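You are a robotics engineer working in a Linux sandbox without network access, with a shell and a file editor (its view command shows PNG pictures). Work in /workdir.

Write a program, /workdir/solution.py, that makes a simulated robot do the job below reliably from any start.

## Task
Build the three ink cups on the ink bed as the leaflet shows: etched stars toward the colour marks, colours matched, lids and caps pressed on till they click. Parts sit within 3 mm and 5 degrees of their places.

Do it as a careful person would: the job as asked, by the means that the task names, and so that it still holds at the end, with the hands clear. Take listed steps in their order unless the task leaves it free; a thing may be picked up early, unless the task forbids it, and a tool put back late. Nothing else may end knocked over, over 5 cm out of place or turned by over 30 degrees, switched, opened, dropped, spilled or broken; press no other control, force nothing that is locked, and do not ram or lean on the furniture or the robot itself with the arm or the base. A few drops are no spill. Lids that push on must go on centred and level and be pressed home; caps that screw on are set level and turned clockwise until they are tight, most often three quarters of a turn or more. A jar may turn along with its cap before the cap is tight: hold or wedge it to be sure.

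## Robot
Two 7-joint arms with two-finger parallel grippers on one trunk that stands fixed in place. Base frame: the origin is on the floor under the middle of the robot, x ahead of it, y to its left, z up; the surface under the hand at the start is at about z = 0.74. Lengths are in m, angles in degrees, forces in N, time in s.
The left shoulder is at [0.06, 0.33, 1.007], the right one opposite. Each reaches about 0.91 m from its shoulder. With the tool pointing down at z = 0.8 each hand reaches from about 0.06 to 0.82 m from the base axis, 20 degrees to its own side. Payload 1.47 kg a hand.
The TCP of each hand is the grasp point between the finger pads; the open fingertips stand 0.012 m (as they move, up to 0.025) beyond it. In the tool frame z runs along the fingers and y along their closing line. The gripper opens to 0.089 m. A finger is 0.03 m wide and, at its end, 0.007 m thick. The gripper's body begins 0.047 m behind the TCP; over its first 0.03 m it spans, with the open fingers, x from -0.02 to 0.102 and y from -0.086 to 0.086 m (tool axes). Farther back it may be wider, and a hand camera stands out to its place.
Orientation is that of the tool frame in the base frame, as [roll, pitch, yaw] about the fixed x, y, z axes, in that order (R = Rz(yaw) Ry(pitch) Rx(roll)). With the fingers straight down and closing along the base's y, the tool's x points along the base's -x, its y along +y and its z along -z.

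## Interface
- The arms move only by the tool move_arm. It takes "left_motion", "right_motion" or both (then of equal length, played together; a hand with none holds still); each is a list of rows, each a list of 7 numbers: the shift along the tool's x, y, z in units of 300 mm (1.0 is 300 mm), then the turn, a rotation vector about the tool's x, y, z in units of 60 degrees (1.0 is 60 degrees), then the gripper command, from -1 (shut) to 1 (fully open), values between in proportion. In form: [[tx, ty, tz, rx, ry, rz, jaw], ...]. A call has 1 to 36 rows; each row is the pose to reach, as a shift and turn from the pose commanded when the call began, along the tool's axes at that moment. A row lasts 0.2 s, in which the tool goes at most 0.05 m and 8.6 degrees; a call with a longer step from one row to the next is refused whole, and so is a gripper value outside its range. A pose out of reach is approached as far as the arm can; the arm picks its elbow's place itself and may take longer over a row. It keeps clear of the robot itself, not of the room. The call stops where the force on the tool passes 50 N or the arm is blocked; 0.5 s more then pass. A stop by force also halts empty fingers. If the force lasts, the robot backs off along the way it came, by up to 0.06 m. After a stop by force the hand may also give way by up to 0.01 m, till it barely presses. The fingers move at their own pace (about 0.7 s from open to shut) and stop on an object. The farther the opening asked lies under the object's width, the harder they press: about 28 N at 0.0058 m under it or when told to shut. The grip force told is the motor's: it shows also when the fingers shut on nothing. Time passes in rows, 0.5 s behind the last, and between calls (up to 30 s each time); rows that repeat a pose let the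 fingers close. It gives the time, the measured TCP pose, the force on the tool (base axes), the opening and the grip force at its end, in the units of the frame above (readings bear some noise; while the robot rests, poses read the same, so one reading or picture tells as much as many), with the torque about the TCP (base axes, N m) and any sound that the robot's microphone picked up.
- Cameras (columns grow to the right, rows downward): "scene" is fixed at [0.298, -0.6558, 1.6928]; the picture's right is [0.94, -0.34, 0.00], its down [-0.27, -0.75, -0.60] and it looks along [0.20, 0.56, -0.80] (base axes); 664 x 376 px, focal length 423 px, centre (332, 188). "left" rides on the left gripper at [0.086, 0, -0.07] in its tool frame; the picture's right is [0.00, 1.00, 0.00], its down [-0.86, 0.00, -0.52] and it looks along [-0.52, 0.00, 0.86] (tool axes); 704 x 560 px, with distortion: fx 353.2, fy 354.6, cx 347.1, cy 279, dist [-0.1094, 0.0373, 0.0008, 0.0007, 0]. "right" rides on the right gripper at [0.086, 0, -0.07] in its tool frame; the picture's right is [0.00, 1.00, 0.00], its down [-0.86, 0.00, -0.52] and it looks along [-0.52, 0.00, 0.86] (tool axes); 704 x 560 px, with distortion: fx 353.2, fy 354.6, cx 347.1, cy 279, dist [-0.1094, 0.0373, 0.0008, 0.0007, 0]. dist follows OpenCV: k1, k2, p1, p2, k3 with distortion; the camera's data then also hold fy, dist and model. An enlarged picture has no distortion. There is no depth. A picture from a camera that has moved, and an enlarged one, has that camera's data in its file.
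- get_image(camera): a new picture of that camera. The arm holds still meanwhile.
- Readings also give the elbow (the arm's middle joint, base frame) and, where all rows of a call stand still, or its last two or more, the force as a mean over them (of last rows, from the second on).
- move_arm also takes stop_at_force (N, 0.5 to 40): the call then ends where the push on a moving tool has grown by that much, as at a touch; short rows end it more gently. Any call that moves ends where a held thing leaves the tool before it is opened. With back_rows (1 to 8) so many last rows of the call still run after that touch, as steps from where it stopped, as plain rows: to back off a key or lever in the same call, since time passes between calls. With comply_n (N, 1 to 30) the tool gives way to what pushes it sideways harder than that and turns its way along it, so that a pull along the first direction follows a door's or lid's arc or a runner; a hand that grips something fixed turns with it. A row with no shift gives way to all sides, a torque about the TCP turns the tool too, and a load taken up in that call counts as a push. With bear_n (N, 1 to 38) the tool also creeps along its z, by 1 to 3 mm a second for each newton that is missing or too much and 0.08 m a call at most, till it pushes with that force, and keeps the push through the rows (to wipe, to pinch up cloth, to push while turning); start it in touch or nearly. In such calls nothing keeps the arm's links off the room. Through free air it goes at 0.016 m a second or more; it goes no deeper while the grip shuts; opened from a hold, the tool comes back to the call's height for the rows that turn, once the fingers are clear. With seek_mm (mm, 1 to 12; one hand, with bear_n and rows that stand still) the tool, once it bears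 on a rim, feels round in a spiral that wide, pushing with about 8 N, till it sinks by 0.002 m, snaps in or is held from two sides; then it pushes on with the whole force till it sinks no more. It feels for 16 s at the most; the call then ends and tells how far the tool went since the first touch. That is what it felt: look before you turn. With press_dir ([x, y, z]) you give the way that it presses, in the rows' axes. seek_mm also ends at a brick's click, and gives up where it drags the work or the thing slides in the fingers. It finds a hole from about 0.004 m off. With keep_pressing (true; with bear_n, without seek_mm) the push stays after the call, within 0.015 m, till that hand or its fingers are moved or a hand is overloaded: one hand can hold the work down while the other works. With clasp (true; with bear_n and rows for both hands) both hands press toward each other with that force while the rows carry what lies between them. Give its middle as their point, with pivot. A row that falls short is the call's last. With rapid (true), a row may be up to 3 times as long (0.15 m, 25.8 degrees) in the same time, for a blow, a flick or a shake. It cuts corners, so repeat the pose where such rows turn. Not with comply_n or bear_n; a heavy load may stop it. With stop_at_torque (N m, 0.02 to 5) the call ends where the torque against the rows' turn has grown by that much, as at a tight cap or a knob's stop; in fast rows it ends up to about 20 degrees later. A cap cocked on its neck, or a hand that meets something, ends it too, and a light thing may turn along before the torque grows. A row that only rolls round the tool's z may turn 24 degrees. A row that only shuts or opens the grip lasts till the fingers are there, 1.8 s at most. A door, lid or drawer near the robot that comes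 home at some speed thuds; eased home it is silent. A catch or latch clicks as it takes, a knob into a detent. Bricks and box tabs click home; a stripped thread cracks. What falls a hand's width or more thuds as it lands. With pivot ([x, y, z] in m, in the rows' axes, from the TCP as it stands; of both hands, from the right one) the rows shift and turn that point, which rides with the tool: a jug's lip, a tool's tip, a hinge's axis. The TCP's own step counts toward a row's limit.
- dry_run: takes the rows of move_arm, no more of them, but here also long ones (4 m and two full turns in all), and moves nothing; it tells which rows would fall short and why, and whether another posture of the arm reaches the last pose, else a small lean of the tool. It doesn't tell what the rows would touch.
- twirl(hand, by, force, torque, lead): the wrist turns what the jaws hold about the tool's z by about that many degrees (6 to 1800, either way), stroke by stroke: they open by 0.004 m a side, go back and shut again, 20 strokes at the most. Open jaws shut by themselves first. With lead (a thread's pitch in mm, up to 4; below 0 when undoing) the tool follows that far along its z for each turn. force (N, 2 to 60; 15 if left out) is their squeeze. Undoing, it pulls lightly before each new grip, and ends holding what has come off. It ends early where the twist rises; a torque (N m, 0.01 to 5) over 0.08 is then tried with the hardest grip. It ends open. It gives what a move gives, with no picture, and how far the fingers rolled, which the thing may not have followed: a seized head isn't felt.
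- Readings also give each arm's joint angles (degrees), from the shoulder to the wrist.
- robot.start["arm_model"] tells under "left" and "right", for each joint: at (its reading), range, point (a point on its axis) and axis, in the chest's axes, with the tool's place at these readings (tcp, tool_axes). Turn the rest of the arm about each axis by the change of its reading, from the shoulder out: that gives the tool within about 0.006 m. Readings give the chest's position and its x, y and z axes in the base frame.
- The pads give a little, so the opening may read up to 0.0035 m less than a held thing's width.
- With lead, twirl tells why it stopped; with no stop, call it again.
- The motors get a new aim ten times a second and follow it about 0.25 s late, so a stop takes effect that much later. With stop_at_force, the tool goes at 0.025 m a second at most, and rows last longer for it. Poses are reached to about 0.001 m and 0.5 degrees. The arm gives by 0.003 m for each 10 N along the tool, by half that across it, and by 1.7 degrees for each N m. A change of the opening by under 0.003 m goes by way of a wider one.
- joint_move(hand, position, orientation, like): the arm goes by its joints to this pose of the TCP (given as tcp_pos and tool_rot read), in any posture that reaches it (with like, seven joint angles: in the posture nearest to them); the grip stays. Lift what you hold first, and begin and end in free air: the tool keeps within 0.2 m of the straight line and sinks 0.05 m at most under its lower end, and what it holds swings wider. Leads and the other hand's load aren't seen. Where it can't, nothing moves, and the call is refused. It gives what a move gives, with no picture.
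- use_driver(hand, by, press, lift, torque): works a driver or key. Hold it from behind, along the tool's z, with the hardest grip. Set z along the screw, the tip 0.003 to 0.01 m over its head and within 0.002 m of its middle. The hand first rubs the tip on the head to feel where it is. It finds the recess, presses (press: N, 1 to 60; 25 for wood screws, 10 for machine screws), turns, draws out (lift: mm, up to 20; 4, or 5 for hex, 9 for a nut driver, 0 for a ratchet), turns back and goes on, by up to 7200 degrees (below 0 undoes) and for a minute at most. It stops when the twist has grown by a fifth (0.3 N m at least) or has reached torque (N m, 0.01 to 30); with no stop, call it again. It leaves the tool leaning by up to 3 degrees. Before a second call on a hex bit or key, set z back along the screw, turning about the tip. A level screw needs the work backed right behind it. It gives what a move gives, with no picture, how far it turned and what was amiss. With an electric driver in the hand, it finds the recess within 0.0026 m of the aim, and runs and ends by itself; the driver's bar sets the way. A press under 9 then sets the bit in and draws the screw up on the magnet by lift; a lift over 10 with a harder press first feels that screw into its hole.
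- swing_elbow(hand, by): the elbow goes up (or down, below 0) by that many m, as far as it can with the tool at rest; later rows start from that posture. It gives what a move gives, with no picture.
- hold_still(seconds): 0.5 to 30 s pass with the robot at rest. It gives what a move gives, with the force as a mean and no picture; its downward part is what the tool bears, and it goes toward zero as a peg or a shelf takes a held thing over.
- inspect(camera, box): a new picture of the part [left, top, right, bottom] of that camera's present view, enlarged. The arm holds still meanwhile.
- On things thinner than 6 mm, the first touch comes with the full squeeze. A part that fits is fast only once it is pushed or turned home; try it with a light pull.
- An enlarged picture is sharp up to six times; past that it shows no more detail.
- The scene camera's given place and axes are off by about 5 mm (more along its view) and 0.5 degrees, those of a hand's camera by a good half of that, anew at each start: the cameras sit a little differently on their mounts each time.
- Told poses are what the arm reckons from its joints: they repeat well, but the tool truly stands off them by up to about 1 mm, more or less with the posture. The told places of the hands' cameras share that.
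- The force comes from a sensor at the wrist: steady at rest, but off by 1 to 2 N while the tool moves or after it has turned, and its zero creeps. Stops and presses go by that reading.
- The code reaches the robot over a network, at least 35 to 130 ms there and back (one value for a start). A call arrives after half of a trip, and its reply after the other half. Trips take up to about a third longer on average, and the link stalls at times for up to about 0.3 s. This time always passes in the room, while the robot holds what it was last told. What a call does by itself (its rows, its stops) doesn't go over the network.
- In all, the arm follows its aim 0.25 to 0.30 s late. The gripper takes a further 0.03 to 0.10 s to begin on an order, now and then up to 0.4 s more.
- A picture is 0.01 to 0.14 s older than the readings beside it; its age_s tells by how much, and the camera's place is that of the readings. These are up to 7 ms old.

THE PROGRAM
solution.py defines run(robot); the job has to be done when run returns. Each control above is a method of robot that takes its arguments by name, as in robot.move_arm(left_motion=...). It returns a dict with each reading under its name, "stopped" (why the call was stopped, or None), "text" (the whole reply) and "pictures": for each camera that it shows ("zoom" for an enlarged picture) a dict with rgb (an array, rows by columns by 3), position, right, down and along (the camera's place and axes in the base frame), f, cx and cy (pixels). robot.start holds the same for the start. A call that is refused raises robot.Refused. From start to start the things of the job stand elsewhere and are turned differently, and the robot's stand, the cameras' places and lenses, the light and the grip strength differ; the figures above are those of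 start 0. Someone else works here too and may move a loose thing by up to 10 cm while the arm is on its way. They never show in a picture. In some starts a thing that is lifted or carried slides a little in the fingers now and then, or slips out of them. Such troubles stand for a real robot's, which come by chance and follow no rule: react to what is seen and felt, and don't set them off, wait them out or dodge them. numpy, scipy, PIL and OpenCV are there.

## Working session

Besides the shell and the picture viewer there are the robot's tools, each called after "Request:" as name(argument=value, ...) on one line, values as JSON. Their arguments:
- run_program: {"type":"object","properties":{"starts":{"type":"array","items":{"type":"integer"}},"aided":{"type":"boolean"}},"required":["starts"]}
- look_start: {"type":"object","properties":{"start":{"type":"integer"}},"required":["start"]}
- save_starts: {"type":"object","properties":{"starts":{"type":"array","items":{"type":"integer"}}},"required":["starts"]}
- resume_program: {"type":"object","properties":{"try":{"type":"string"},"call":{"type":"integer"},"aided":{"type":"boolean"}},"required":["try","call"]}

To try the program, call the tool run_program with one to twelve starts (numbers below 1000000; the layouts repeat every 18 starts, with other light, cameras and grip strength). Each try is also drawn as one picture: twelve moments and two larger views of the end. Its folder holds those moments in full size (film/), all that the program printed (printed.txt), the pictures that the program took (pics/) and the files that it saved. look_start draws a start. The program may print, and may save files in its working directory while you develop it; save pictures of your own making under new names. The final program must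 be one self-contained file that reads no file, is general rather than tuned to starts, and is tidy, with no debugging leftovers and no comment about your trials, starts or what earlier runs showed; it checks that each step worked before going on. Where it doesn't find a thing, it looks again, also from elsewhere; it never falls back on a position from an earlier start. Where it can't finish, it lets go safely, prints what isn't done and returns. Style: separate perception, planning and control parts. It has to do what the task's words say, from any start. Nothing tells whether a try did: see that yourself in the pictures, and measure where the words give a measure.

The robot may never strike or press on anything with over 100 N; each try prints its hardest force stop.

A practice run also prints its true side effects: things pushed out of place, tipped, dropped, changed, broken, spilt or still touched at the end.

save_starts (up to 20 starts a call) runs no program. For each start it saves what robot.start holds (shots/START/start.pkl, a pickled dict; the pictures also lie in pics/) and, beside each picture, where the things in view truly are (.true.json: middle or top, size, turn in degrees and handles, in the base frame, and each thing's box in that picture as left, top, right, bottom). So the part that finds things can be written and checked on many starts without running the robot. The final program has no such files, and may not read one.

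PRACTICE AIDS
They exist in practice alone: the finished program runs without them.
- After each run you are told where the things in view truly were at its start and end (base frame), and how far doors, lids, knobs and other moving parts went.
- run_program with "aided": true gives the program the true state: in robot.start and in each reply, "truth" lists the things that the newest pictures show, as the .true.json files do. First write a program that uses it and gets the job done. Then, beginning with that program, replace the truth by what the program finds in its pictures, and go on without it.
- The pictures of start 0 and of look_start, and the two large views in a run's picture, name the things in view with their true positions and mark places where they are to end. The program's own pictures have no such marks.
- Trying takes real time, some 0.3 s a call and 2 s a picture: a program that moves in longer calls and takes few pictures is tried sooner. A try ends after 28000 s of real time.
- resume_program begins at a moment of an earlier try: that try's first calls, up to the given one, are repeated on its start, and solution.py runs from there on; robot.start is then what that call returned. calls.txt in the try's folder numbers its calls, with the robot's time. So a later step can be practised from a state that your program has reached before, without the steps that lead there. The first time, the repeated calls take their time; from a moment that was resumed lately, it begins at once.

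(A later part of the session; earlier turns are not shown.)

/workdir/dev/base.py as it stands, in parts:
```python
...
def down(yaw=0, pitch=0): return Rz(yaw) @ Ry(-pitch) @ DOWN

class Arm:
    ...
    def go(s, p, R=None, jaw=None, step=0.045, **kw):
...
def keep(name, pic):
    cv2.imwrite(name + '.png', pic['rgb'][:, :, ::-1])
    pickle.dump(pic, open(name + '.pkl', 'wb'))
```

View /tmp/m.png

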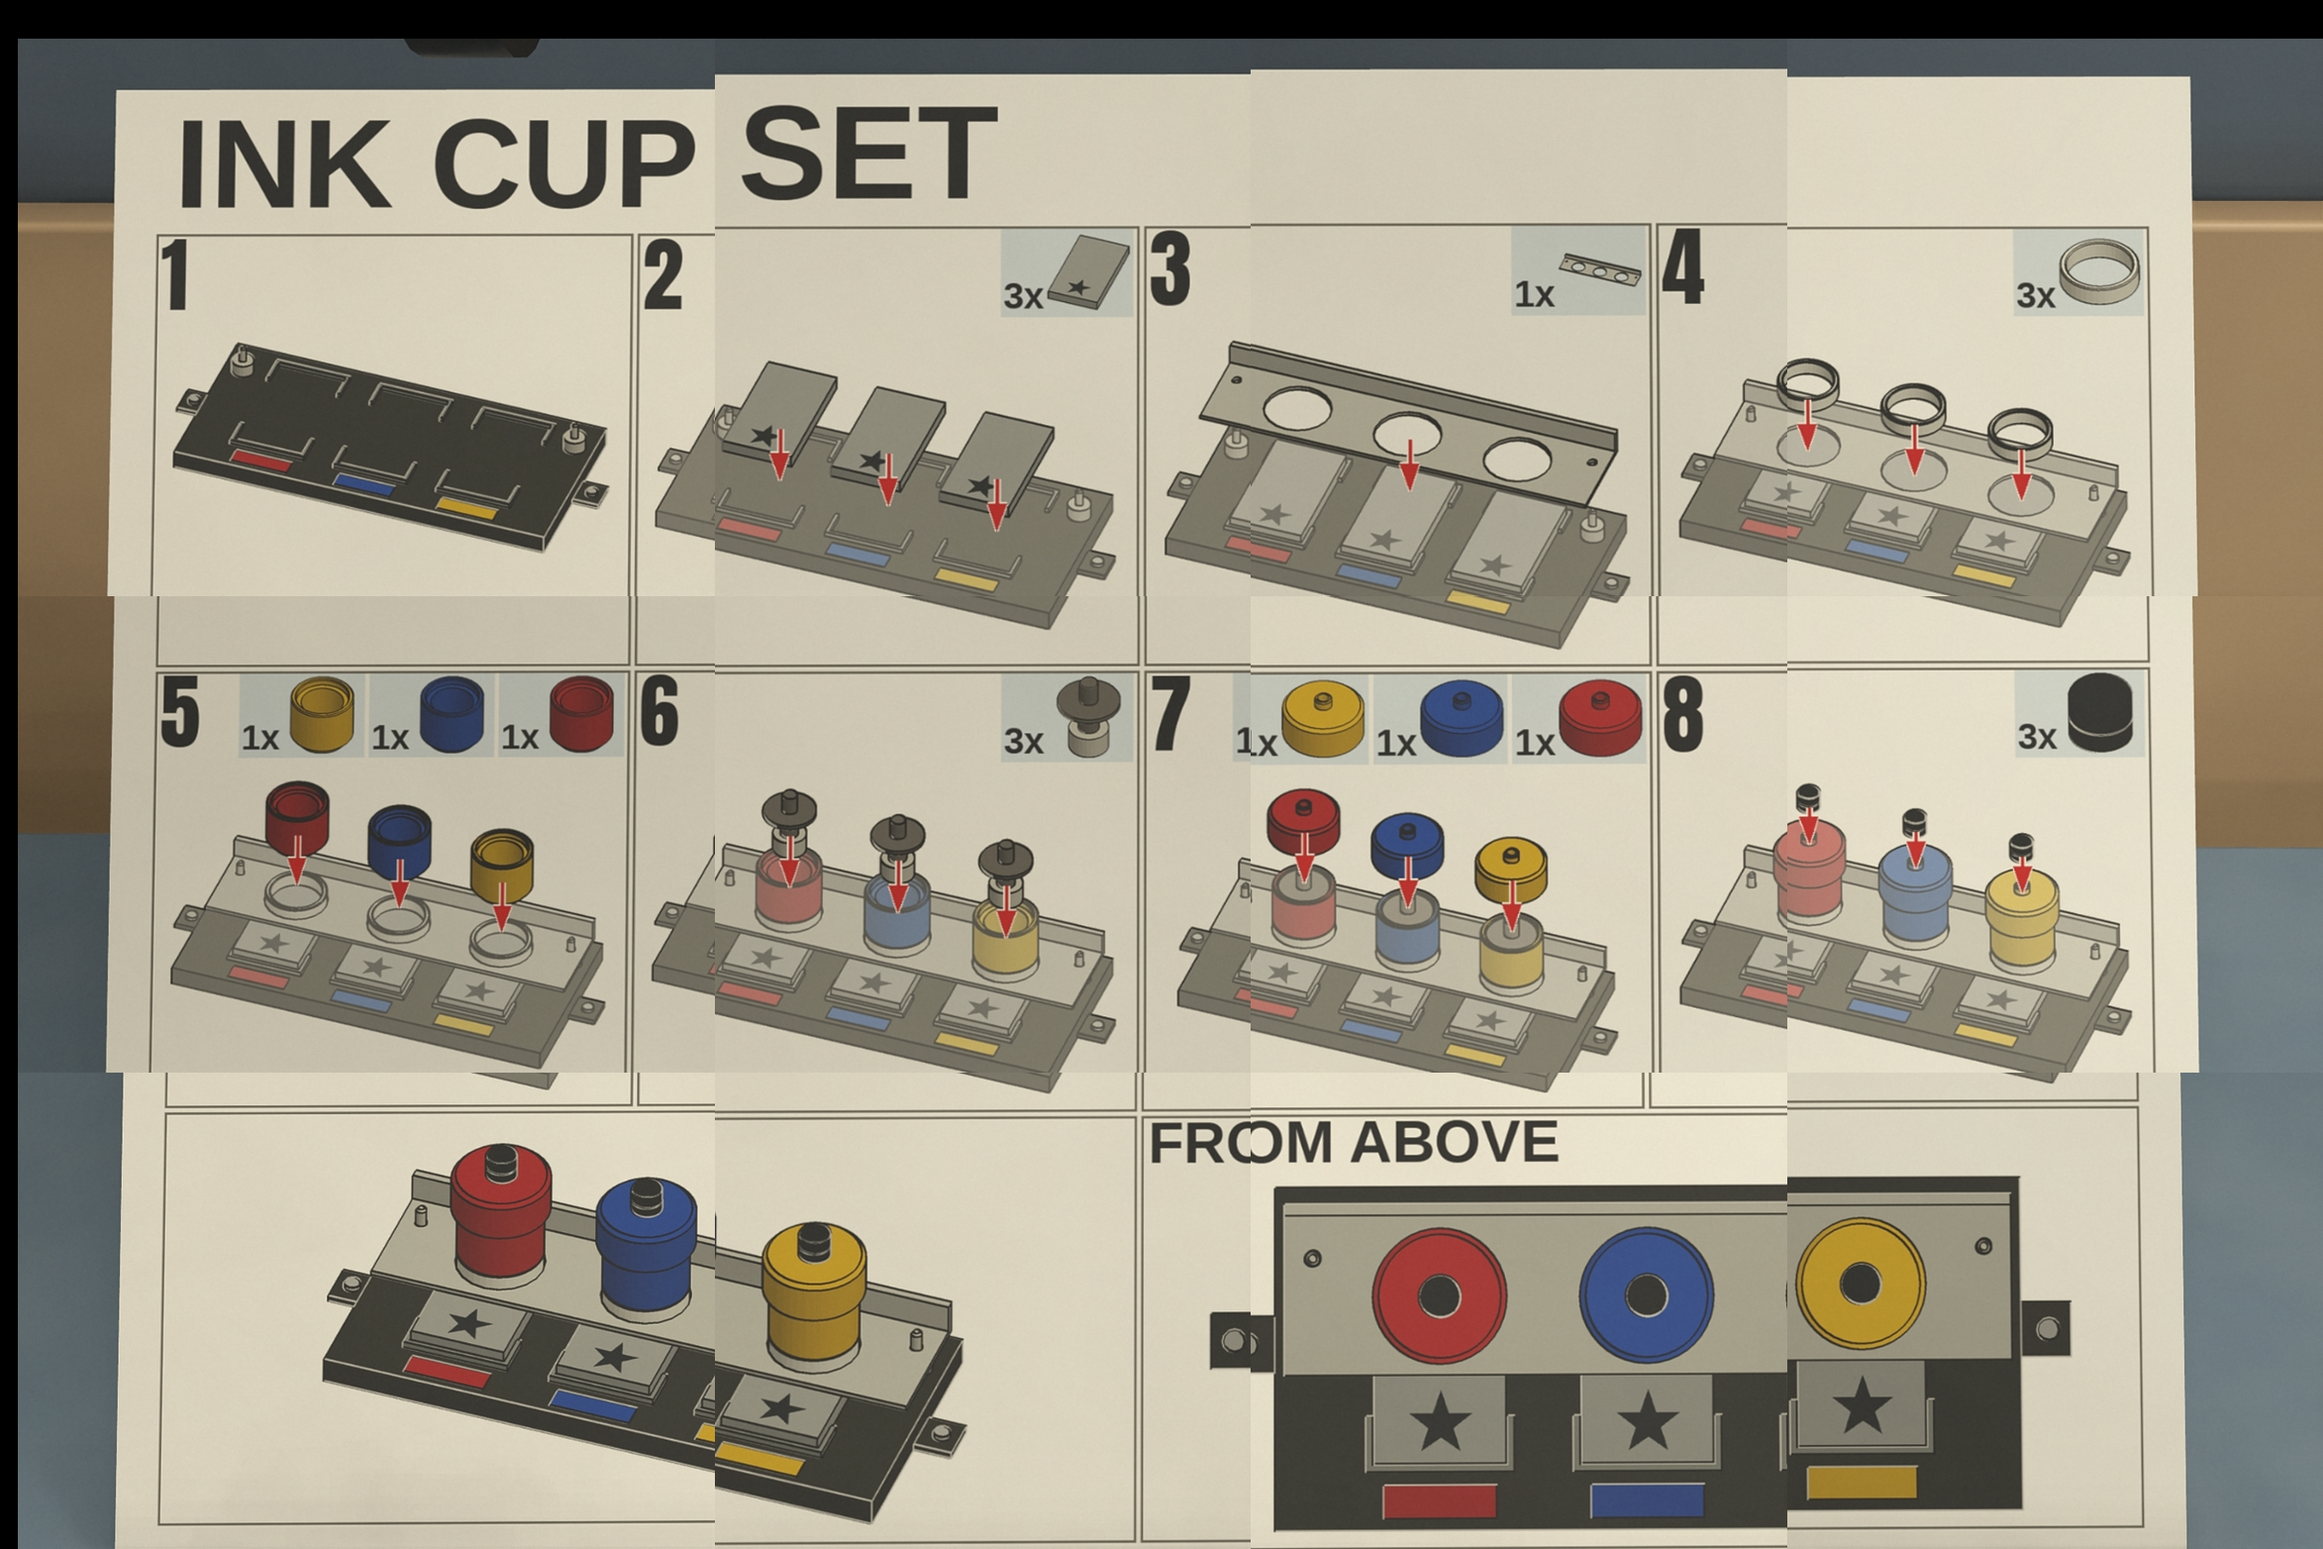

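```bash
cd /workdir; python3 -c "
import cv2,numpy as np,json,pickle
for g in range(2):
    ims=[cv2.imread('shots/%d/pics/000_scene.png'%k) for k in range(9*g,9*g+9)]
    cv2.imwrite('/tmp/s%d.png'%g,np.vstack([np.hstack(ims[3*r:3*r+3]) for r in range(3)]))
for s in range(18):
    T={}
    for c in ('scene','left','right'):
        for t in json.load(open('shots/%d/pics/000_%s.true.json'%(s,c)))['things']:
            T[(t['name'],tuple(t['centre']))]=t
    d=pickle.load(open('shots/%d/start.pkl'%s,'rb'))
    print(s,len(T),d['left_tcp_pos'],d['right_tcp_pos'],d['pictures']['scene']['position'],d['pictures']['scene']['f'],d['pictures']['left']['f'],d['pictures']['right']['f'])
    for n in sorted(set(k[0] for k in T)):
        print('   ',n,[(t['centre'][0],t['centre'][1])+((t['yaw'],) if n in('cup frame','etched plate') else ()) for k,t in T.items() if k[0]==n], set(tuple(t['size']+t['foot_top_z']) for k,t in T.items() if k[0]==n) if s<3 or n=='cup frame' else '')
"
```

```text
0 16 [0.4276, 0.1773, 1.0106] [0.4462, -0.1229, 1.0254] [ 0.298  -0.6558  1.6928] 423.1 353.2 353.2
    cup barrel [(0.766, 0.07), (0.559, 0.205), (0.629, 0.288)] {(0.05, 0.05, 0.043, 0.74, 0.783)}
    cup frame [(0.797, -0.166, 90.0)] {(0.308, 0.072, 0.02, 0.74, 0.76)}
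    cup lid [(0.491, -0.249), (0.703, -0.474), (0.595, -0.387)] {(0.057, 0.057, 0.03, 0.74, 0.77)}
    doctor ring [(0.83, 0.184), (0.918, 0.402), (0.774, 0.279)] {(0.05, 0.05, 0.013, 0.74, 0.753)}
    etched plate [(0.513, 0.462, 113.0), (0.483, 0.337, 61.0), (0.438, 0.101, -124.0)] {(0.056, 0.1, 0.01, 0.74, 0.75)}
    magnet core [(0.429, -0.125), (0.554, 0.058), (0.368, -0.271)] {(0.041, 0.041, 0.054, 0.74, 0.794)}
1 16 [0.4138, 0.206, 1.0524] [0.3819, -0.0878, 1.092] [ 0.3895 -0.2715  1.9393] 354.7 353.2 353.2
    cup barrel [(0.833, 0.285), (0.744, 0.308), (0.853, 0.175)] {(0.05, 0.05, 0.043, 0.74, 0.783)}
    cup frame [(0.833, -0.077, 72.0)] {(0.308, 0.072, 0.02, 0.74, 0.76)}
    cup lid [(0.525, -0.265), (0.677, -0.289), (0.689, -0.507)] {(0.057, 0.057, 0.03, 0.74, 0.77)}
    doctor ring [(0.689, 0.488), (0.741, 0.231), (0.54, 0.429)] {(0.05, 0.05, 0.013, 0.74, 0.753)}
    etched plate [(0.417, 0.169, -126.0), (0.832, 0.488, -20.0), (0.553, 0.031, -75.0)] {(0.056, 0.1, 0.01, 0.74, 0.75)}
    magnet core [(0.687, -0.415), (0.561, -0.065), (0.471, -0.179)] {(0.041, 0.041, 0.054, 0.74, 0.794)}
2 16 [0.4066, 0.2208, 1.063] [0.3675, -0.1349, 1.0745] [ 0.4238 -0.1685  1.936 ] 304.9 353.2 353.2
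    cup barrel [(0.872, 0.21), (0.62, 0.431), (0.703, 0.321)] {(0.05, 0.05, 0.043, 0.74, 0.783)}
    cup frame [(0.801, -0.131, -92.0)] {(0.308, 0.072, 0.02, 0.74, 0.76)}
    cup lid [(0.656, -0.424), (0.465, -0.101), (0.511, -0.56)] {(0.057, 0.057, 0.03, 0.74, 0.77)}
    doctor ring [(0.744, 0.158), (0.89, 0.328), (0.534, 0.377)] {(0.05, 0.05, 0.013, 0.74, 0.753)}
    etched plate [(0.424, 0.366, -173.0), (0.643, 0.206, -154.0), (0.519, 0.083, -12.0)] {(0.056, 0.1, 0.01, 0.74, 0.75)}
    magnet core [(0.563, -0.321), (0.557, -0.131), (0.651, -0.336)] {(0.041, 0.041, 0.054, 0.74, 0.794)}
3 16 [0.3937, 0.2421, 1.0436] [0.3745, -0.1138, 1.0712] [ 0.3447 -0.1213  1.8507] 453.7 353.2 353.2
    cup barrel [(0.726, 0.575), (0.733, 0.378), (0.813, 0.315)] 
    cup frame [(0.798, 0.103, -90.0)] {(0.308, 0.072, 0.02, 0.74, 0.76)}
    cup lid [(0.526, -0.087), (0.791, -0.113), (0.521, -0.179)] 
    doctor ring [(0.538, 0.197), (0.633, 0.385), (0.9, 0.456)] 
    etched plate [(0.577, 0.529, 124.0), (0.481, 0.379, 67.0), (0.407, 0.172, -169.0)] 
    magnet core [(0.632, -0.126), (0.709, -0.124), (0.737, -0.295)] 
4 16 [0.4299, 0.1711, 1.0136] [0.4215, -0.1915, 1.0517] [ 0.3815 -0.0761  1.9886] 516.5 353.2 353.2
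    cup barrel [(0.522, -0.053), (0.829, 0.424), (0.861, 0.155)] 
    cup frame [(0.785, -0.166, -86.0)] {(0.308, 0.072, 0.02, 0.74, 0.76)}
    cup lid [(0.551, -0.393), (0.478, -0.138), (0.727, -0.471)] 
    doctor ring [(0.594, 0.124), (0.608, 0.261), (0.842, 0.286)] 
    etched plate [(0.604, 0.379, -84.0), (0.369, 0.308, -79.0), (0.386, 0.15, -66.0)] 
    magnet core [(0.559, -0.227), (0.456, -0.342), (0.429, -0.557)] 
5 16 [0.4091, 0.2166, 1.0337] [0.4477, -0.1156, 1.0134] [ 0.4332 -0.337   1.8679] 382.4 353.2 353.2
    cup barrel [(0.388, 0.291), (0.743, 0.272), (0.535, 0.011)] 
    cup frame [(0.798, -0.1, -90.0)] {(0.308, 0.072, 0.02, 0.74, 0.76)}
    cup lid [(0.796, -0.349), (0.525, -0.107), (0.44, -0.397)] 
    doctor ring [(0.662, 0.294), (0.755, 0.353), (0.767, 0.173)] 
    etched plate [(0.583, 0.344, -171.0), (0.577, 0.164, 113.0), (0.367, 0.159, -168.0)] 
    magnet core [(0.605, -0.459), (0.704, -0.552), (0.472, -0.181)] 
6 16 [0.4155, 0.2043, 1.0825] [0.4489, -0.1118, 1.0042] [ 0.1873 -0.0922  1.9029] 507.0 353.2 353.2
    cup barrel [(0.839, 0.405), (0.714, 0.231), (0.753, 0.343)] 
    cup frame [(0.771, 0.019, -91.0)] {(0.308, 0.072, 0.02, 0.74, 0.76)}
    cup lid [(0.601, -0.49), (0.84, -0.288), (0.642, -0.374)] 
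    doctor ring [(0.428, 0.308), (0.678, 0.345), (0.745, 0.484)] 
    etched plate [(0.39, 0.419, -6.0), (0.58, 0.305, 85.0), (0.461, 0.15, -153.0)] 
    magnet core [(0.452, 0.007), (0.516, -0.186), (0.736, -0.254)] 
7 16 [0.4084, 0.2181, 1.1006] [0.433, -0.1633, 1.01] [ 0.1666 -0.3421  2.2456] 516.5 353.2 353.2
    cup barrel [(0.814, 0.201), (0.749, 0.336), (0.928, 0.345)] 
    cup frame [(0.798, 0.0, -90.0)] {(0.308, 0.072, 0.02, 0.74, 0.76)}
    cup lid [(0.364, -0.383), (0.439, -0.198), (0.904, -0.413)] 
    doctor ring [(0.448, 0.094), (0.63, 0.392), (0.517, 0.462)] 
    etched plate [(0.426, 0.309, 28.0), (0.562, 0.294, 107.0), (0.685, 0.527, -15.0)] 
    magnet core [(0.65, -0.473), (0.702, -0.358), (0.7, -0.233)] 
8 16 [0.4699, 0.2537, 1.0041] [0.4337, -0.1611, 1.0394] [0.2039 0.0232 2.2216] 516.5 353.2 353.2
    cup barrel [(0.443, 0.338), (0.793, 0.327), (0.79, 0.221)] 
    cup frame [(0.783, -0.183, -83.0)] {(0.308, 0.072, 0.02, 0.74, 0.76)}
    cup lid [(0.659, -0.445), (0.562, -0.363), (0.399, -0.251)] 
    doctor ring [(0.38, 0.111), (0.489, 0.03), (0.45, 0.427)] 
    etched plate [(0.656, 0.4, -76.0), (0.561, 0.24, 75.0), (0.491, 0.15, -95.0)] 
    magnet core [(0.366, -0.387), (0.551, -0.056), (0.539, -0.482)] 
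9 16 [0.436, 0.1543, 0.9923] [0.4144, -0.2054, 1.0781] [0.4162 0.0316 1.9113] 324.5 353.2 353.2
    cup barrel [(0.603, 0.346), (0.696, 0.365), (0.355, 0.183)] 
    cup frame [(0.807, -0.066, -101.0)] {(0.308, 0.072, 0.02, 0.74, 0.76)}
    cup lid [(0.839, -0.297), (0.682, -0.315), (0.447, -0.186)] 
    doctor ring [(0.512, -0.039), (0.755, 0.213), (0.692, 0.083)] 
    etched plate [(0.479, 0.33, -113.0), (0.581, 0.217, 79.0), (0.86, 0.215, -142.0)] 
    magnet core [(0.728, -0.445), (0.461, -0.58), (0.539, -0.374)] 
10 16 [0.3633, 0.1453, 1.0928] [0.4848, -0.2346, 0.9933] [ 0.3906 -0.2866  1.8895] 337.7 353.2 353.2
    cup barrel [(0.715, 0.209), (0.715, 0.469), (0.793, 0.296)] 
    cup frame [(0.829, -0.033, -83.0)] {(0.308, 0.072, 0.02, 0.74, 0.76)}
    cup lid [(0.642, -0.427), (0.919, -0.271), (0.805, -0.247)] 
    doctor ring [(0.461, 0.045), (0.544, 0.146), (0.641, 0.307)] 
    etched plate [(0.598, 0.485, -120.0), (0.485, 0.36, -143.0), (0.514, -0.053, 63.0)] 
    magnet core [(0.675, -0.246), (0.565, -0.26), (0.722, -0.508)] 
11 16 [0.4338, 0.1609, 1.0185] [0.4388, -0.1462, 1.0194] [0.4104 0.2926 1.8811] 363.3 353.2 353.2
    cup barrel [(0.572, 0.284), (0.664, 0.307), (0.456, 0.497)] 
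    cup frame [(0.787, -0.078, -80.0)] {(0.308, 0.072, 0.02, 0.74, 0.76)}
    cup lid [(0.423, -0.208), (0.561, -0.188), (0.798, -0.36)] 
    doctor ring [(0.754, 0.17), (0.434, 0.33), (0.625, 0.451)] 
    etched plate [(0.767, 0.485, 49.0), (0.889, 0.271, -81.0), (0.464, 0.163, 65.0)] 
    magnet core [(0.751, -0.498), (0.752, -0.286), (0.582, -0.471)] 
12 16 [0.4216, 0.1912, 1.0793] [0.4408, -0.1407, 1.0158] [0.4087 0.3394 1.8981] 350.5 353.2 353.2
    cup barrel [(0.764, 0.366), (0.702, 0.47), (0.609, 0.199)] 
    cup frame [(0.816, -0.024, -93.0)] {(0.308, 0.072, 0.02, 0.74, 0.76)}
    cup lid [(0.61, -0.441), (0.703, -0.227), (0.786, -0.465)] 
    doctor ring [(0.528, -0.109), (0.476, 0.513), (0.715, 0.289)] 
    etched plate [(0.542, 0.345, -117.0), (0.48, 0.071, 56.0), (0.44, 0.245, -90.0)] 
    magnet core [(0.499, -0.27), (0.439, -0.098), (0.657, -0.311)] 
13 16 [0.4845, 0.2907, 1.003] [0.4437, -0.1321, 1.0326] [ 0.4302 -0.1562  1.9252] 348.5 353.2 353.2
    cup barrel [(0.755, 0.225), (0.774, 0.306), (0.758, 0.445)] 
    cup frame [(0.78, 0.017, -97.0)] {(0.308, 0.072, 0.02, 0.74, 0.76)}
    cup lid [(0.783, -0.408), (0.429, -0.043), (0.818, -0.213)] 
    doctor ring [(0.653, 0.221), (0.511, -0.038), (0.566, 0.498)] 
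    etched plate [(0.451, 0.376, 164.0), (0.63, 0.328, 109.0), (0.501, 0.142, -86.0)] 
    magnet core [(0.642, -0.284), (0.793, -0.3), (0.669, -0.378)] 
14 16 [0.4271, 0.1781, 1.0025] [0.4233, -0.1879, 1.0153] [0.2719 0.2367 1.8689] 327.9 353.2 353.2
    cup barrel [(0.821, 0.377), (0.772, 0.232), (0.374, 0.289)] 
    cup frame [(0.773, 0.004, -96.0)] {(0.308, 0.072, 0.02, 0.74, 0.76)}
    cup lid [(0.547, -0.287), (0.584, -0.433), (0.659, -0.257)] 
    doctor ring [(0.455, 0.119), (0.677, 0.339), (0.747, 0.502)] 
    etched plate [(0.461, 0.446, -109.0), (0.555, 0.269, 4.0), (0.504, -0.015, 157.0)] 
    magnet core [(0.447, -0.428), (0.394, -0.207), (0.471, -0.13)] 
15 16 [0.4038, 0.5344, 1.0891] [0.4501, -0.3331, 1.0496] [ 0.0978 -0.0473  2.3363] 516.5 353.2 353.2
    cup barrel [(0.638, 0.304), (0.736, 0.359), (0.744, 0.221)] 
    cup frame [(0.78, -0.106, -99.0)] {(0.308, 0.072, 0.02, 0.74, 0.76)}
    cup lid [(0.816, -0.42), (0.558, -0.727), (0.414, -0.443)] 
    doctor ring [(0.535, -0.281), (0.879, 0.188), (0.771, 0.132)] 
    etched plate [(0.47, 0.139, 170.0), (0.636, 0.085, -26.0), (0.491, -0.053, -9.0)] 
    magnet core [(0.627, -0.542), (0.418, -0.317), (0.505, -0.387)] 
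16 16 [0.3947, 0.2419, 1.1007] [0.3788, -0.1, 1.0792] [ 0.4241 -0.0933  1.9185] 480.9 353.2 353.2
    cup barrel [(0.447, 0.078), (0.606, 0.41), (0.804, 0.116)] 
    cup frame [(0.8, -0.115, -93.0)] {(0.308, 0.072, 0.02, 0.74, 0.76)}
    cup lid [(0.664, -0.572), (0.361, -0.228), (0.644, -0.345)] 
    doctor ring [(0.753, 0.402), (0.793, 0.232), (0.585, 0.088)] 
    etched plate [(0.612, 0.277, -88.0), (0.682, 0.158, 92.0), (0.467, -0.092, -19.0)] 
    magnet core [(0.435, -0.551), (0.881, -0.407), (0.737, -0.378)] 
17 16 [0.3872, 0.2532, 1.0932] [0.3823, -0.0835, 1.09] [0.3274 0.1052 1.974 ] 429.7 353.2 353.2
    cup barrel [(0.734, 0.475), (0.874, 0.245), (0.58, 0.206)] 
    cup frame [(0.772, -0.019, -83.0)] {(0.308, 0.072, 0.02, 0.74, 0.76)}
    cup lid [(0.841, -0.441), (0.517, 0.017), (0.742, -0.292)] 
    doctor ring [(0.713, 0.369), (0.726, 0.181), (0.727, 0.282)] 
    etched plate [(0.512, 0.367, -4.0), (0.529, 0.55, -75.0), (0.373, 0.074, 1.0)] 
    magnet core [(0.546, -0.228), (0.692, -0.379), (0.459, -0.109)] 
```

View /tmp/s0.png

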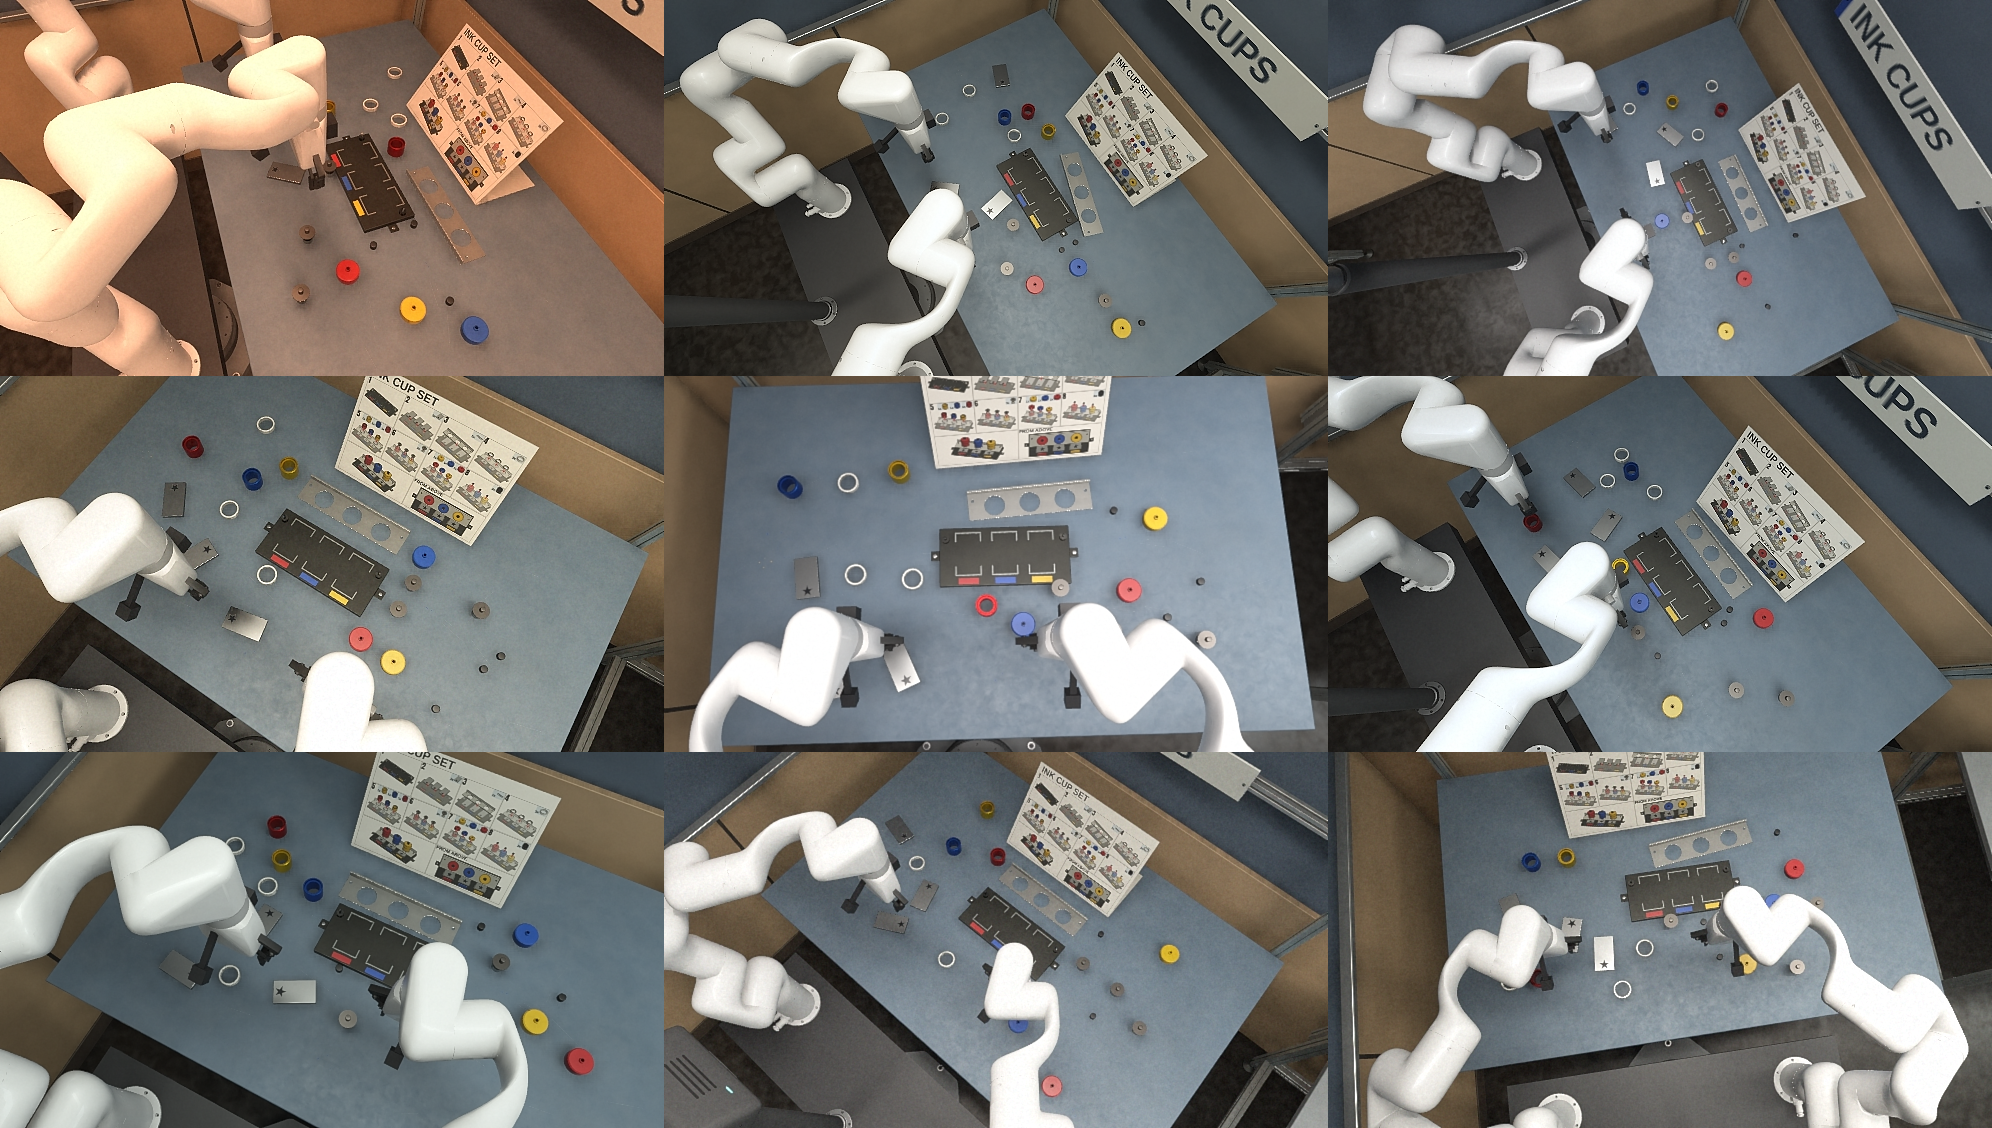

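View /tmp/s1.png

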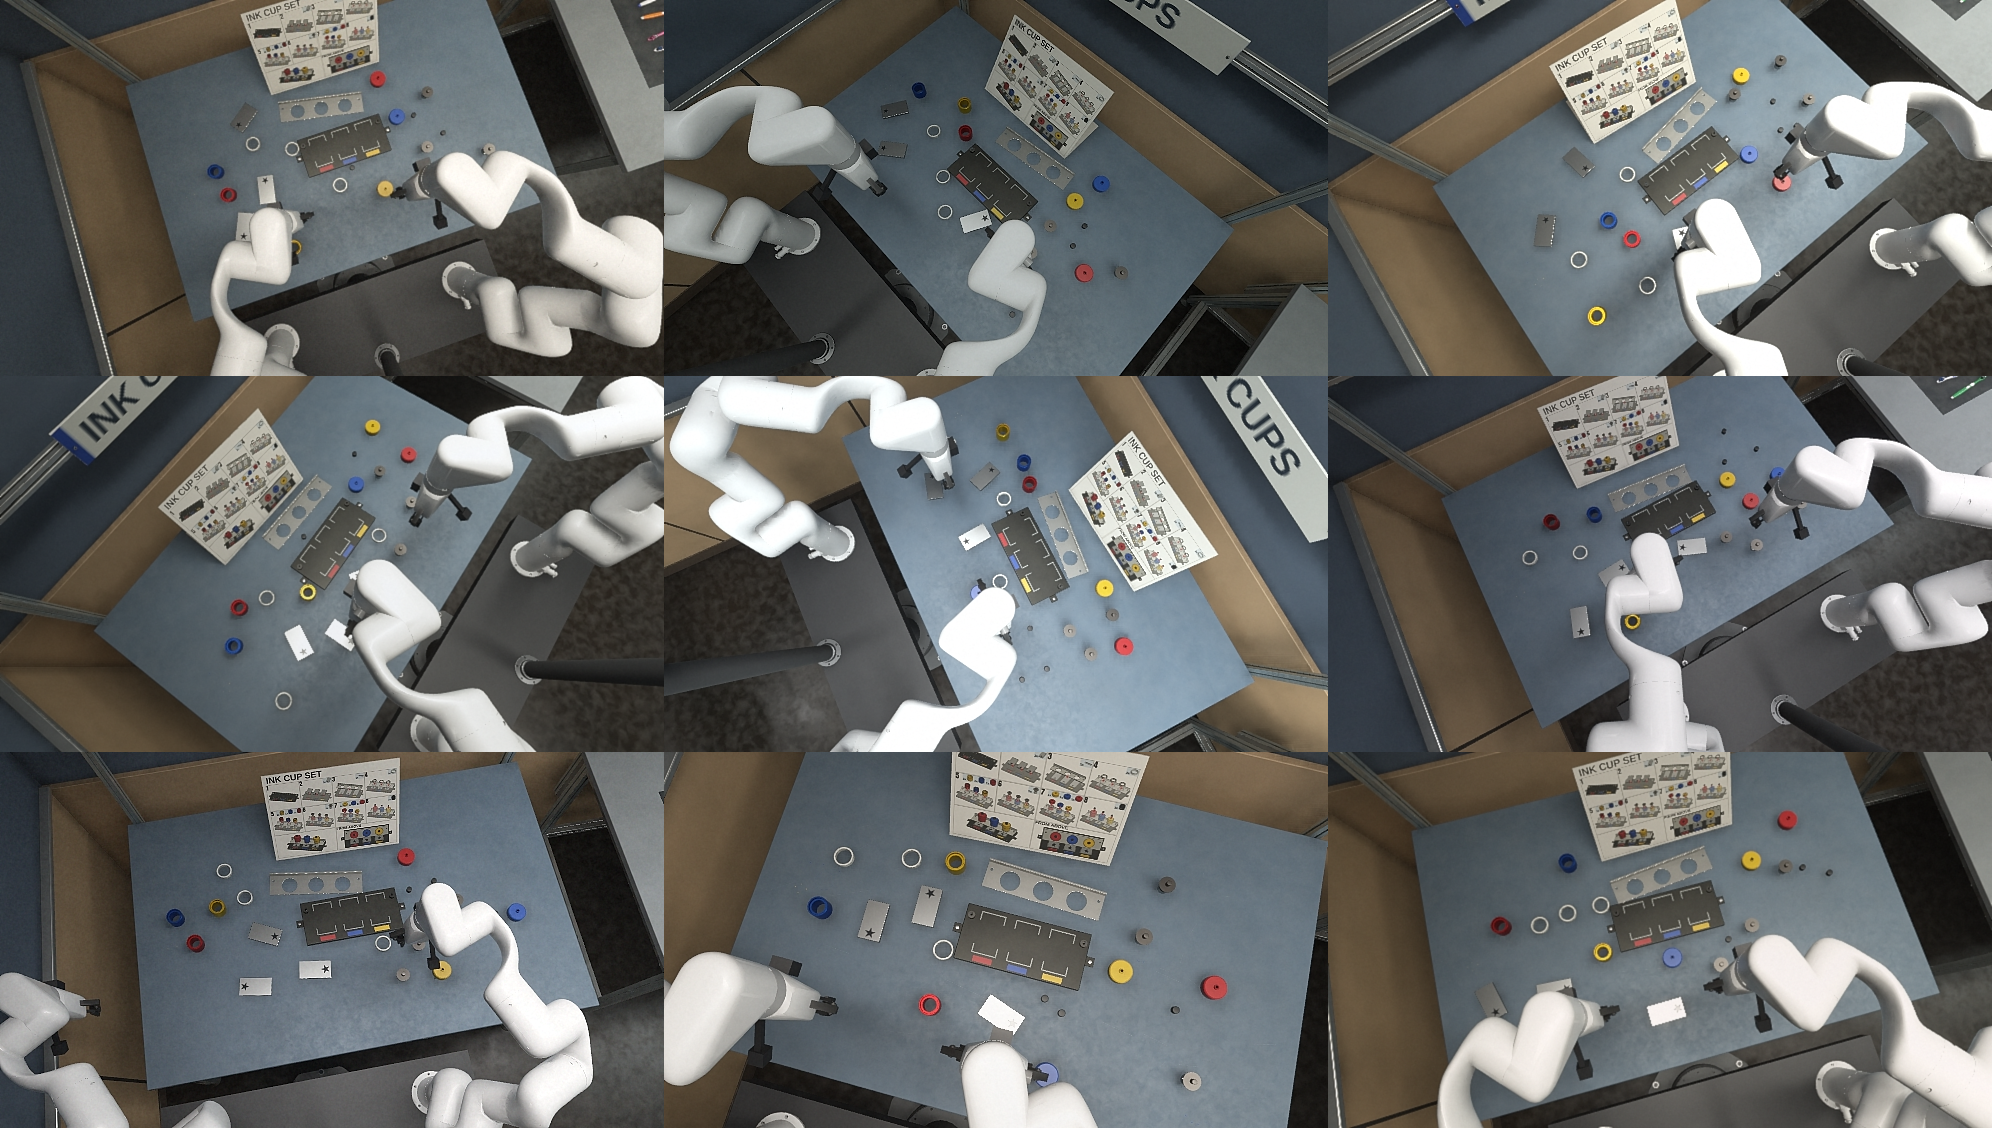

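```bash
cd /workdir; cat >> dev/base.py <<'EOF'
def proj(pic, P):
    d = np.atleast_2d(np.array(P, float)) - pic['position']
    z = d @ pic['along']; x, y = d @ pic['right'] / z, d @ pic['down'] / z
    if 'dist' in pic:
        k1, k2, p1, p2, k3 = pic['dist']; r = x * x + y * y; g = 1 + k1 * r + k2 * r * r + k3 * r ** 3
        x, y = x * g + 2 * p1 * x * y + p2 * (r + 2 * x * x), y * g + p1 * (r + 2 * y * y) + 2 * p2 * x * y
    return np.c_[pic['cx'] + pic['f'] * x, pic['cy'] + pic.get('fy', pic['f']) * y]
def unproj(pic, uv, z):
    uv = np.atleast_2d(np.array(uv, float))
    K = np.array([[pic['f'], 0, pic['cx']], [0, pic.get('fy', pic['f']), pic['cy']], [0, 0, 1]])
    n = cv2.undistortPointsIter(uv[:, None], K, np.array(pic.get('dist', np.zeros(5))), None, None, (3, 30, 1e-8))[:, 0]
    d = n[:, :1] * pic['right'] + n[:, 1:] * pic['down'] + pic['along']
    return pic['position'] + d * ((z - pic['position'][2]) / d[:, 2])[:, None]
CAM = np.array([0.086, 0, -0.07]); ALONG = np.array([-0.517, 0, 0.856])
def snap(robot, A, name, P, half):
    pic = robot.get_image(camera=A.h)['pictures'][A.h]
    pic['tcp'] = A.p; pic['R'] = A.R
    keep(name, pic)
    u, v = proj(pic, P)[0]; h = half * pic['f'] / ((np.array(P) - pic['position']) @ pic['along'])
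    box = [int(max(0, u - h * 1.25)), int(max(0, v - h)), int(min(704, u + h * 1.25)), int(min(560, v + h))]
    z = robot.inspect(camera=A.h, box=box)['pictures']['zoom']
    z['tcp'] = A.p; z['R'] = A.R; z['box'] = box
    keep(name + '_z', z)
def view(A, P, R, dist):
    "camera axis through P"
    A.go(np.array(P) - R @ (CAM + dist * ALONG), R)
EOF
cat dev/base.py > solution.py; cat >> solution.py <<'EOF'
def run(robot):
    R = Arm(robot, 'right'); L = Arm(robot, 'left')
    L.go([0.42, 0.35, 1.0])
    bed=np.array([0.655,-0.04,0.755])
    R.go([0.62,-0.05,0.98], down(0,0)); snap(robot,R,'bed0',bed,0.15)
    R.go([0.68,-0.05,0.98], down(0,-25)); snap(robot,R,'bed1',bed,0.15)
    R.go([0.66,-0.13,0.88], down(0,0)); snap(robot,R,'bed2',[0.66,-0.14,0.755],0.07)
    snap(robot,R,'pin',[0.695,-0.175,0.765],0.035)
    R.go([0.66,-0.13,0.90], down(0,0)); R.go([0.76,-0.2,0.88], down(0,0)); snap(robot,R,'frame0',[0.797,-0.23,0.745],0.08)
    R.go([0.76,-0.28,0.90], down(50,10)); snap(robot,R,'frame1',[0.797,-0.28,0.745],0.05)
    for n,P in (('core',[0.429,-0.125,0.767]),('lid',[0.491,-0.249,0.755]),('cap',[0.683,-0.40,0.748])):
        R.go([R.p[0],R.p[1],0.93], down(0,0))
        R.go([P[0],P[1],0.93]); R.go([P[0],P[1],0.84]); snap(robot,R,n+'0',P,0.04)
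        R.go([P[0]-0.04,P[1],0.83], down(0,25)); snap(robot,R,n+'1',P,0.04)
    R.go([0.45,-0.35,1.0], down(0,0))
    for n,P in (('barrel',[0.629,0.288,0.761]),('ring',[0.774,0.279,0.746]),('plate',[0.483,0.337,0.745])):
        L.go([L.p[0],L.p[1],0.93], down(0,0))
        L.go([P[0],P[1],0.93]); L.go([P[0],P[1],0.84]); snap(robot,L,n+'0',P,0.04 if n!='plate' else 0.06)
        L.go([P[0]-0.04,P[1],0.85], down(0,25)); snap(robot,L,n+'1',P,0.04 if n!='plate' else 0.06)
        L.go([P[0]+0.06,P[1],0.86], down(0,-20)); snap(robot,L,n+'2',P,0.04 if n!='plate' else 0.06)
    L.go([0.45,0.3,1.0], down(0,0))
    L.go([0.45,0.3,1.0], down(0,0), jaw=-1);L.go([0.45,0.3,1.0], down(0,0), jaw=-1)
    snap(robot,L,'shut',L.p,0.04)
EOF
```

```text
(no output)
```

Request:
run_program(starts=[0])

```text
start 0: the program ran to its end; ended at 64 s after 82 calls; force stops 0; side effects: none; picture: runs/005_start0/film.png
truly, at the start (base frame, m): etched plate middle [0.513, 0.462, 0.745], turned 113.0 degrees; etched plate middle [0.483, 0.337, 0.745], turned 61.0 degrees; etched plate middle [0.438, 0.101, 0.745], turned -124.0 degrees; cup frame middle [0.797, -0.166, 0.75], turned 90.0 degrees; doctor ring middle [0.83, 0.184, 0.746], turned -160.0 degrees; doctor ring middle [0.918, 0.402, 0.746], turned 39.0 degrees; doctor ring middle [0.774, 0.279, 0.746], turned 115.0 degrees; cup barrel middle [0.766, 0.07, 0.761], turned -151.0 degrees; cup barrel middle [0.559, 0.205, 0.761], turned 109.0 degrees; cup barrel middle [0.629, 0.288, 0.761], turned 113.0 degrees; magnet core middle [0.429, -0.125, 0.767], turned 79.0 degrees; magnet core middle [0.554, 0.058, 0.767], turned -145.0 degrees; magnet core middle [0.368, -0.271, 0.767], turned -131.0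 degrees; cup lid middle [0.491, -0.249, 0.755], turned -110.0 degrees; cup lid middle [0.703, -0.474, 0.755], turned -33.0 degrees; cup lid middle [0.595, -0.387, 0.755], turned 125.0 degrees
truly, at the end (base frame, m): etched plate middle [0.513, 0.462, 0.745], turned 113.0 degrees; etched plate middle [0.483, 0.337, 0.745], turned 61.0 degrees; etched plate middle [0.438, 0.101, 0.745], turned -124.0 degrees; cup frame middle [0.797, -0.166, 0.75], turned 90.0 degrees; doctor ring middle [0.83, 0.184, 0.746], turned -160.0 degrees; doctor ring middle [0.918, 0.402, 0.746], turned 39.0 degrees; doctor ring middle [0.774, 0.279, 0.746], turned 115.0 degrees; cup barrel middle [0.766, 0.07, 0.761], turned -151.0 degrees; cup barrel middle [0.559, 0.205, 0.761], turned 109.0 degrees; cup barrel middle [0.629, 0.288, 0.761], turned 113.0 degrees; magnet core middle [0.429, -0.125, 0.767], turned 79.0 degrees; magnet core middle [0.554, 0.058, 0.767], turned -145.0 degrees; magnet core middle [0.368, -0.271, 0.767], turned -131.0 degrees; cup lid middle [0.491, -0.249, 0.755], turned -110.0 degrees; cup lid middle [0.703, -0.474, 0.755], turned -33.0 degrees; cup lid middle [0.595, -0.387, 0.755], turned 125.0 degrees
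```

```bash
cd /workdir; cat > dev/mont.py <<'EOF'
import sys, cv2, numpy as np
def mont(files, cols=3, w=660, out='/tmp/m.png', h=None):
    ims=[]
    h = h or int(w*0.8)
    for f in files:
        a=cv2.imread(f) if isinstance(f,str) else f
        s=min(w/a.shape[1],h/a.shape[0]); a=cv2.resize(a,None,fx=s,fy=s,interpolation=cv2.INTER_AREA)
        b=np.zeros((h,w,3),np.uint8); b[:min(h,a.shape[0]),:min(w,a.shape[1])]=a[:h,:w]
        if isinstance(f,str): cv2.putText(b,f.split('/')[-1],(5,15),0,0.5,(0,255,255),1)
        ims.append(b)
    while len(ims)%cols: ims.append(np.zeros((h,w,3),np.uint8))
    cv2.imwrite(out,np.vstack([np.hstack(ims[i:i+cols]) for i in range(0,len(ims),cols)]))
if __name__=='__main__':
    mont(sys.argv[4:],int(sys.argv[2]),int(sys.argv[3]),sys.argv[1])
EOF
cd runs/005_start0; python3 ../../dev/mont.py /tmp/m1.png 3 660 bed0_z.png bed1_z.png bed2_z.png pin_z.png frame0_z.png frame1_z.png;  python3 ../../dev/mont.py /tmp/m2.png 4 500 core?_z.png lid?_z.png cap?_z.png barrel?_z.png ring?_z.png plate?_z.png shut_z.png
```

```text
(no output)
```

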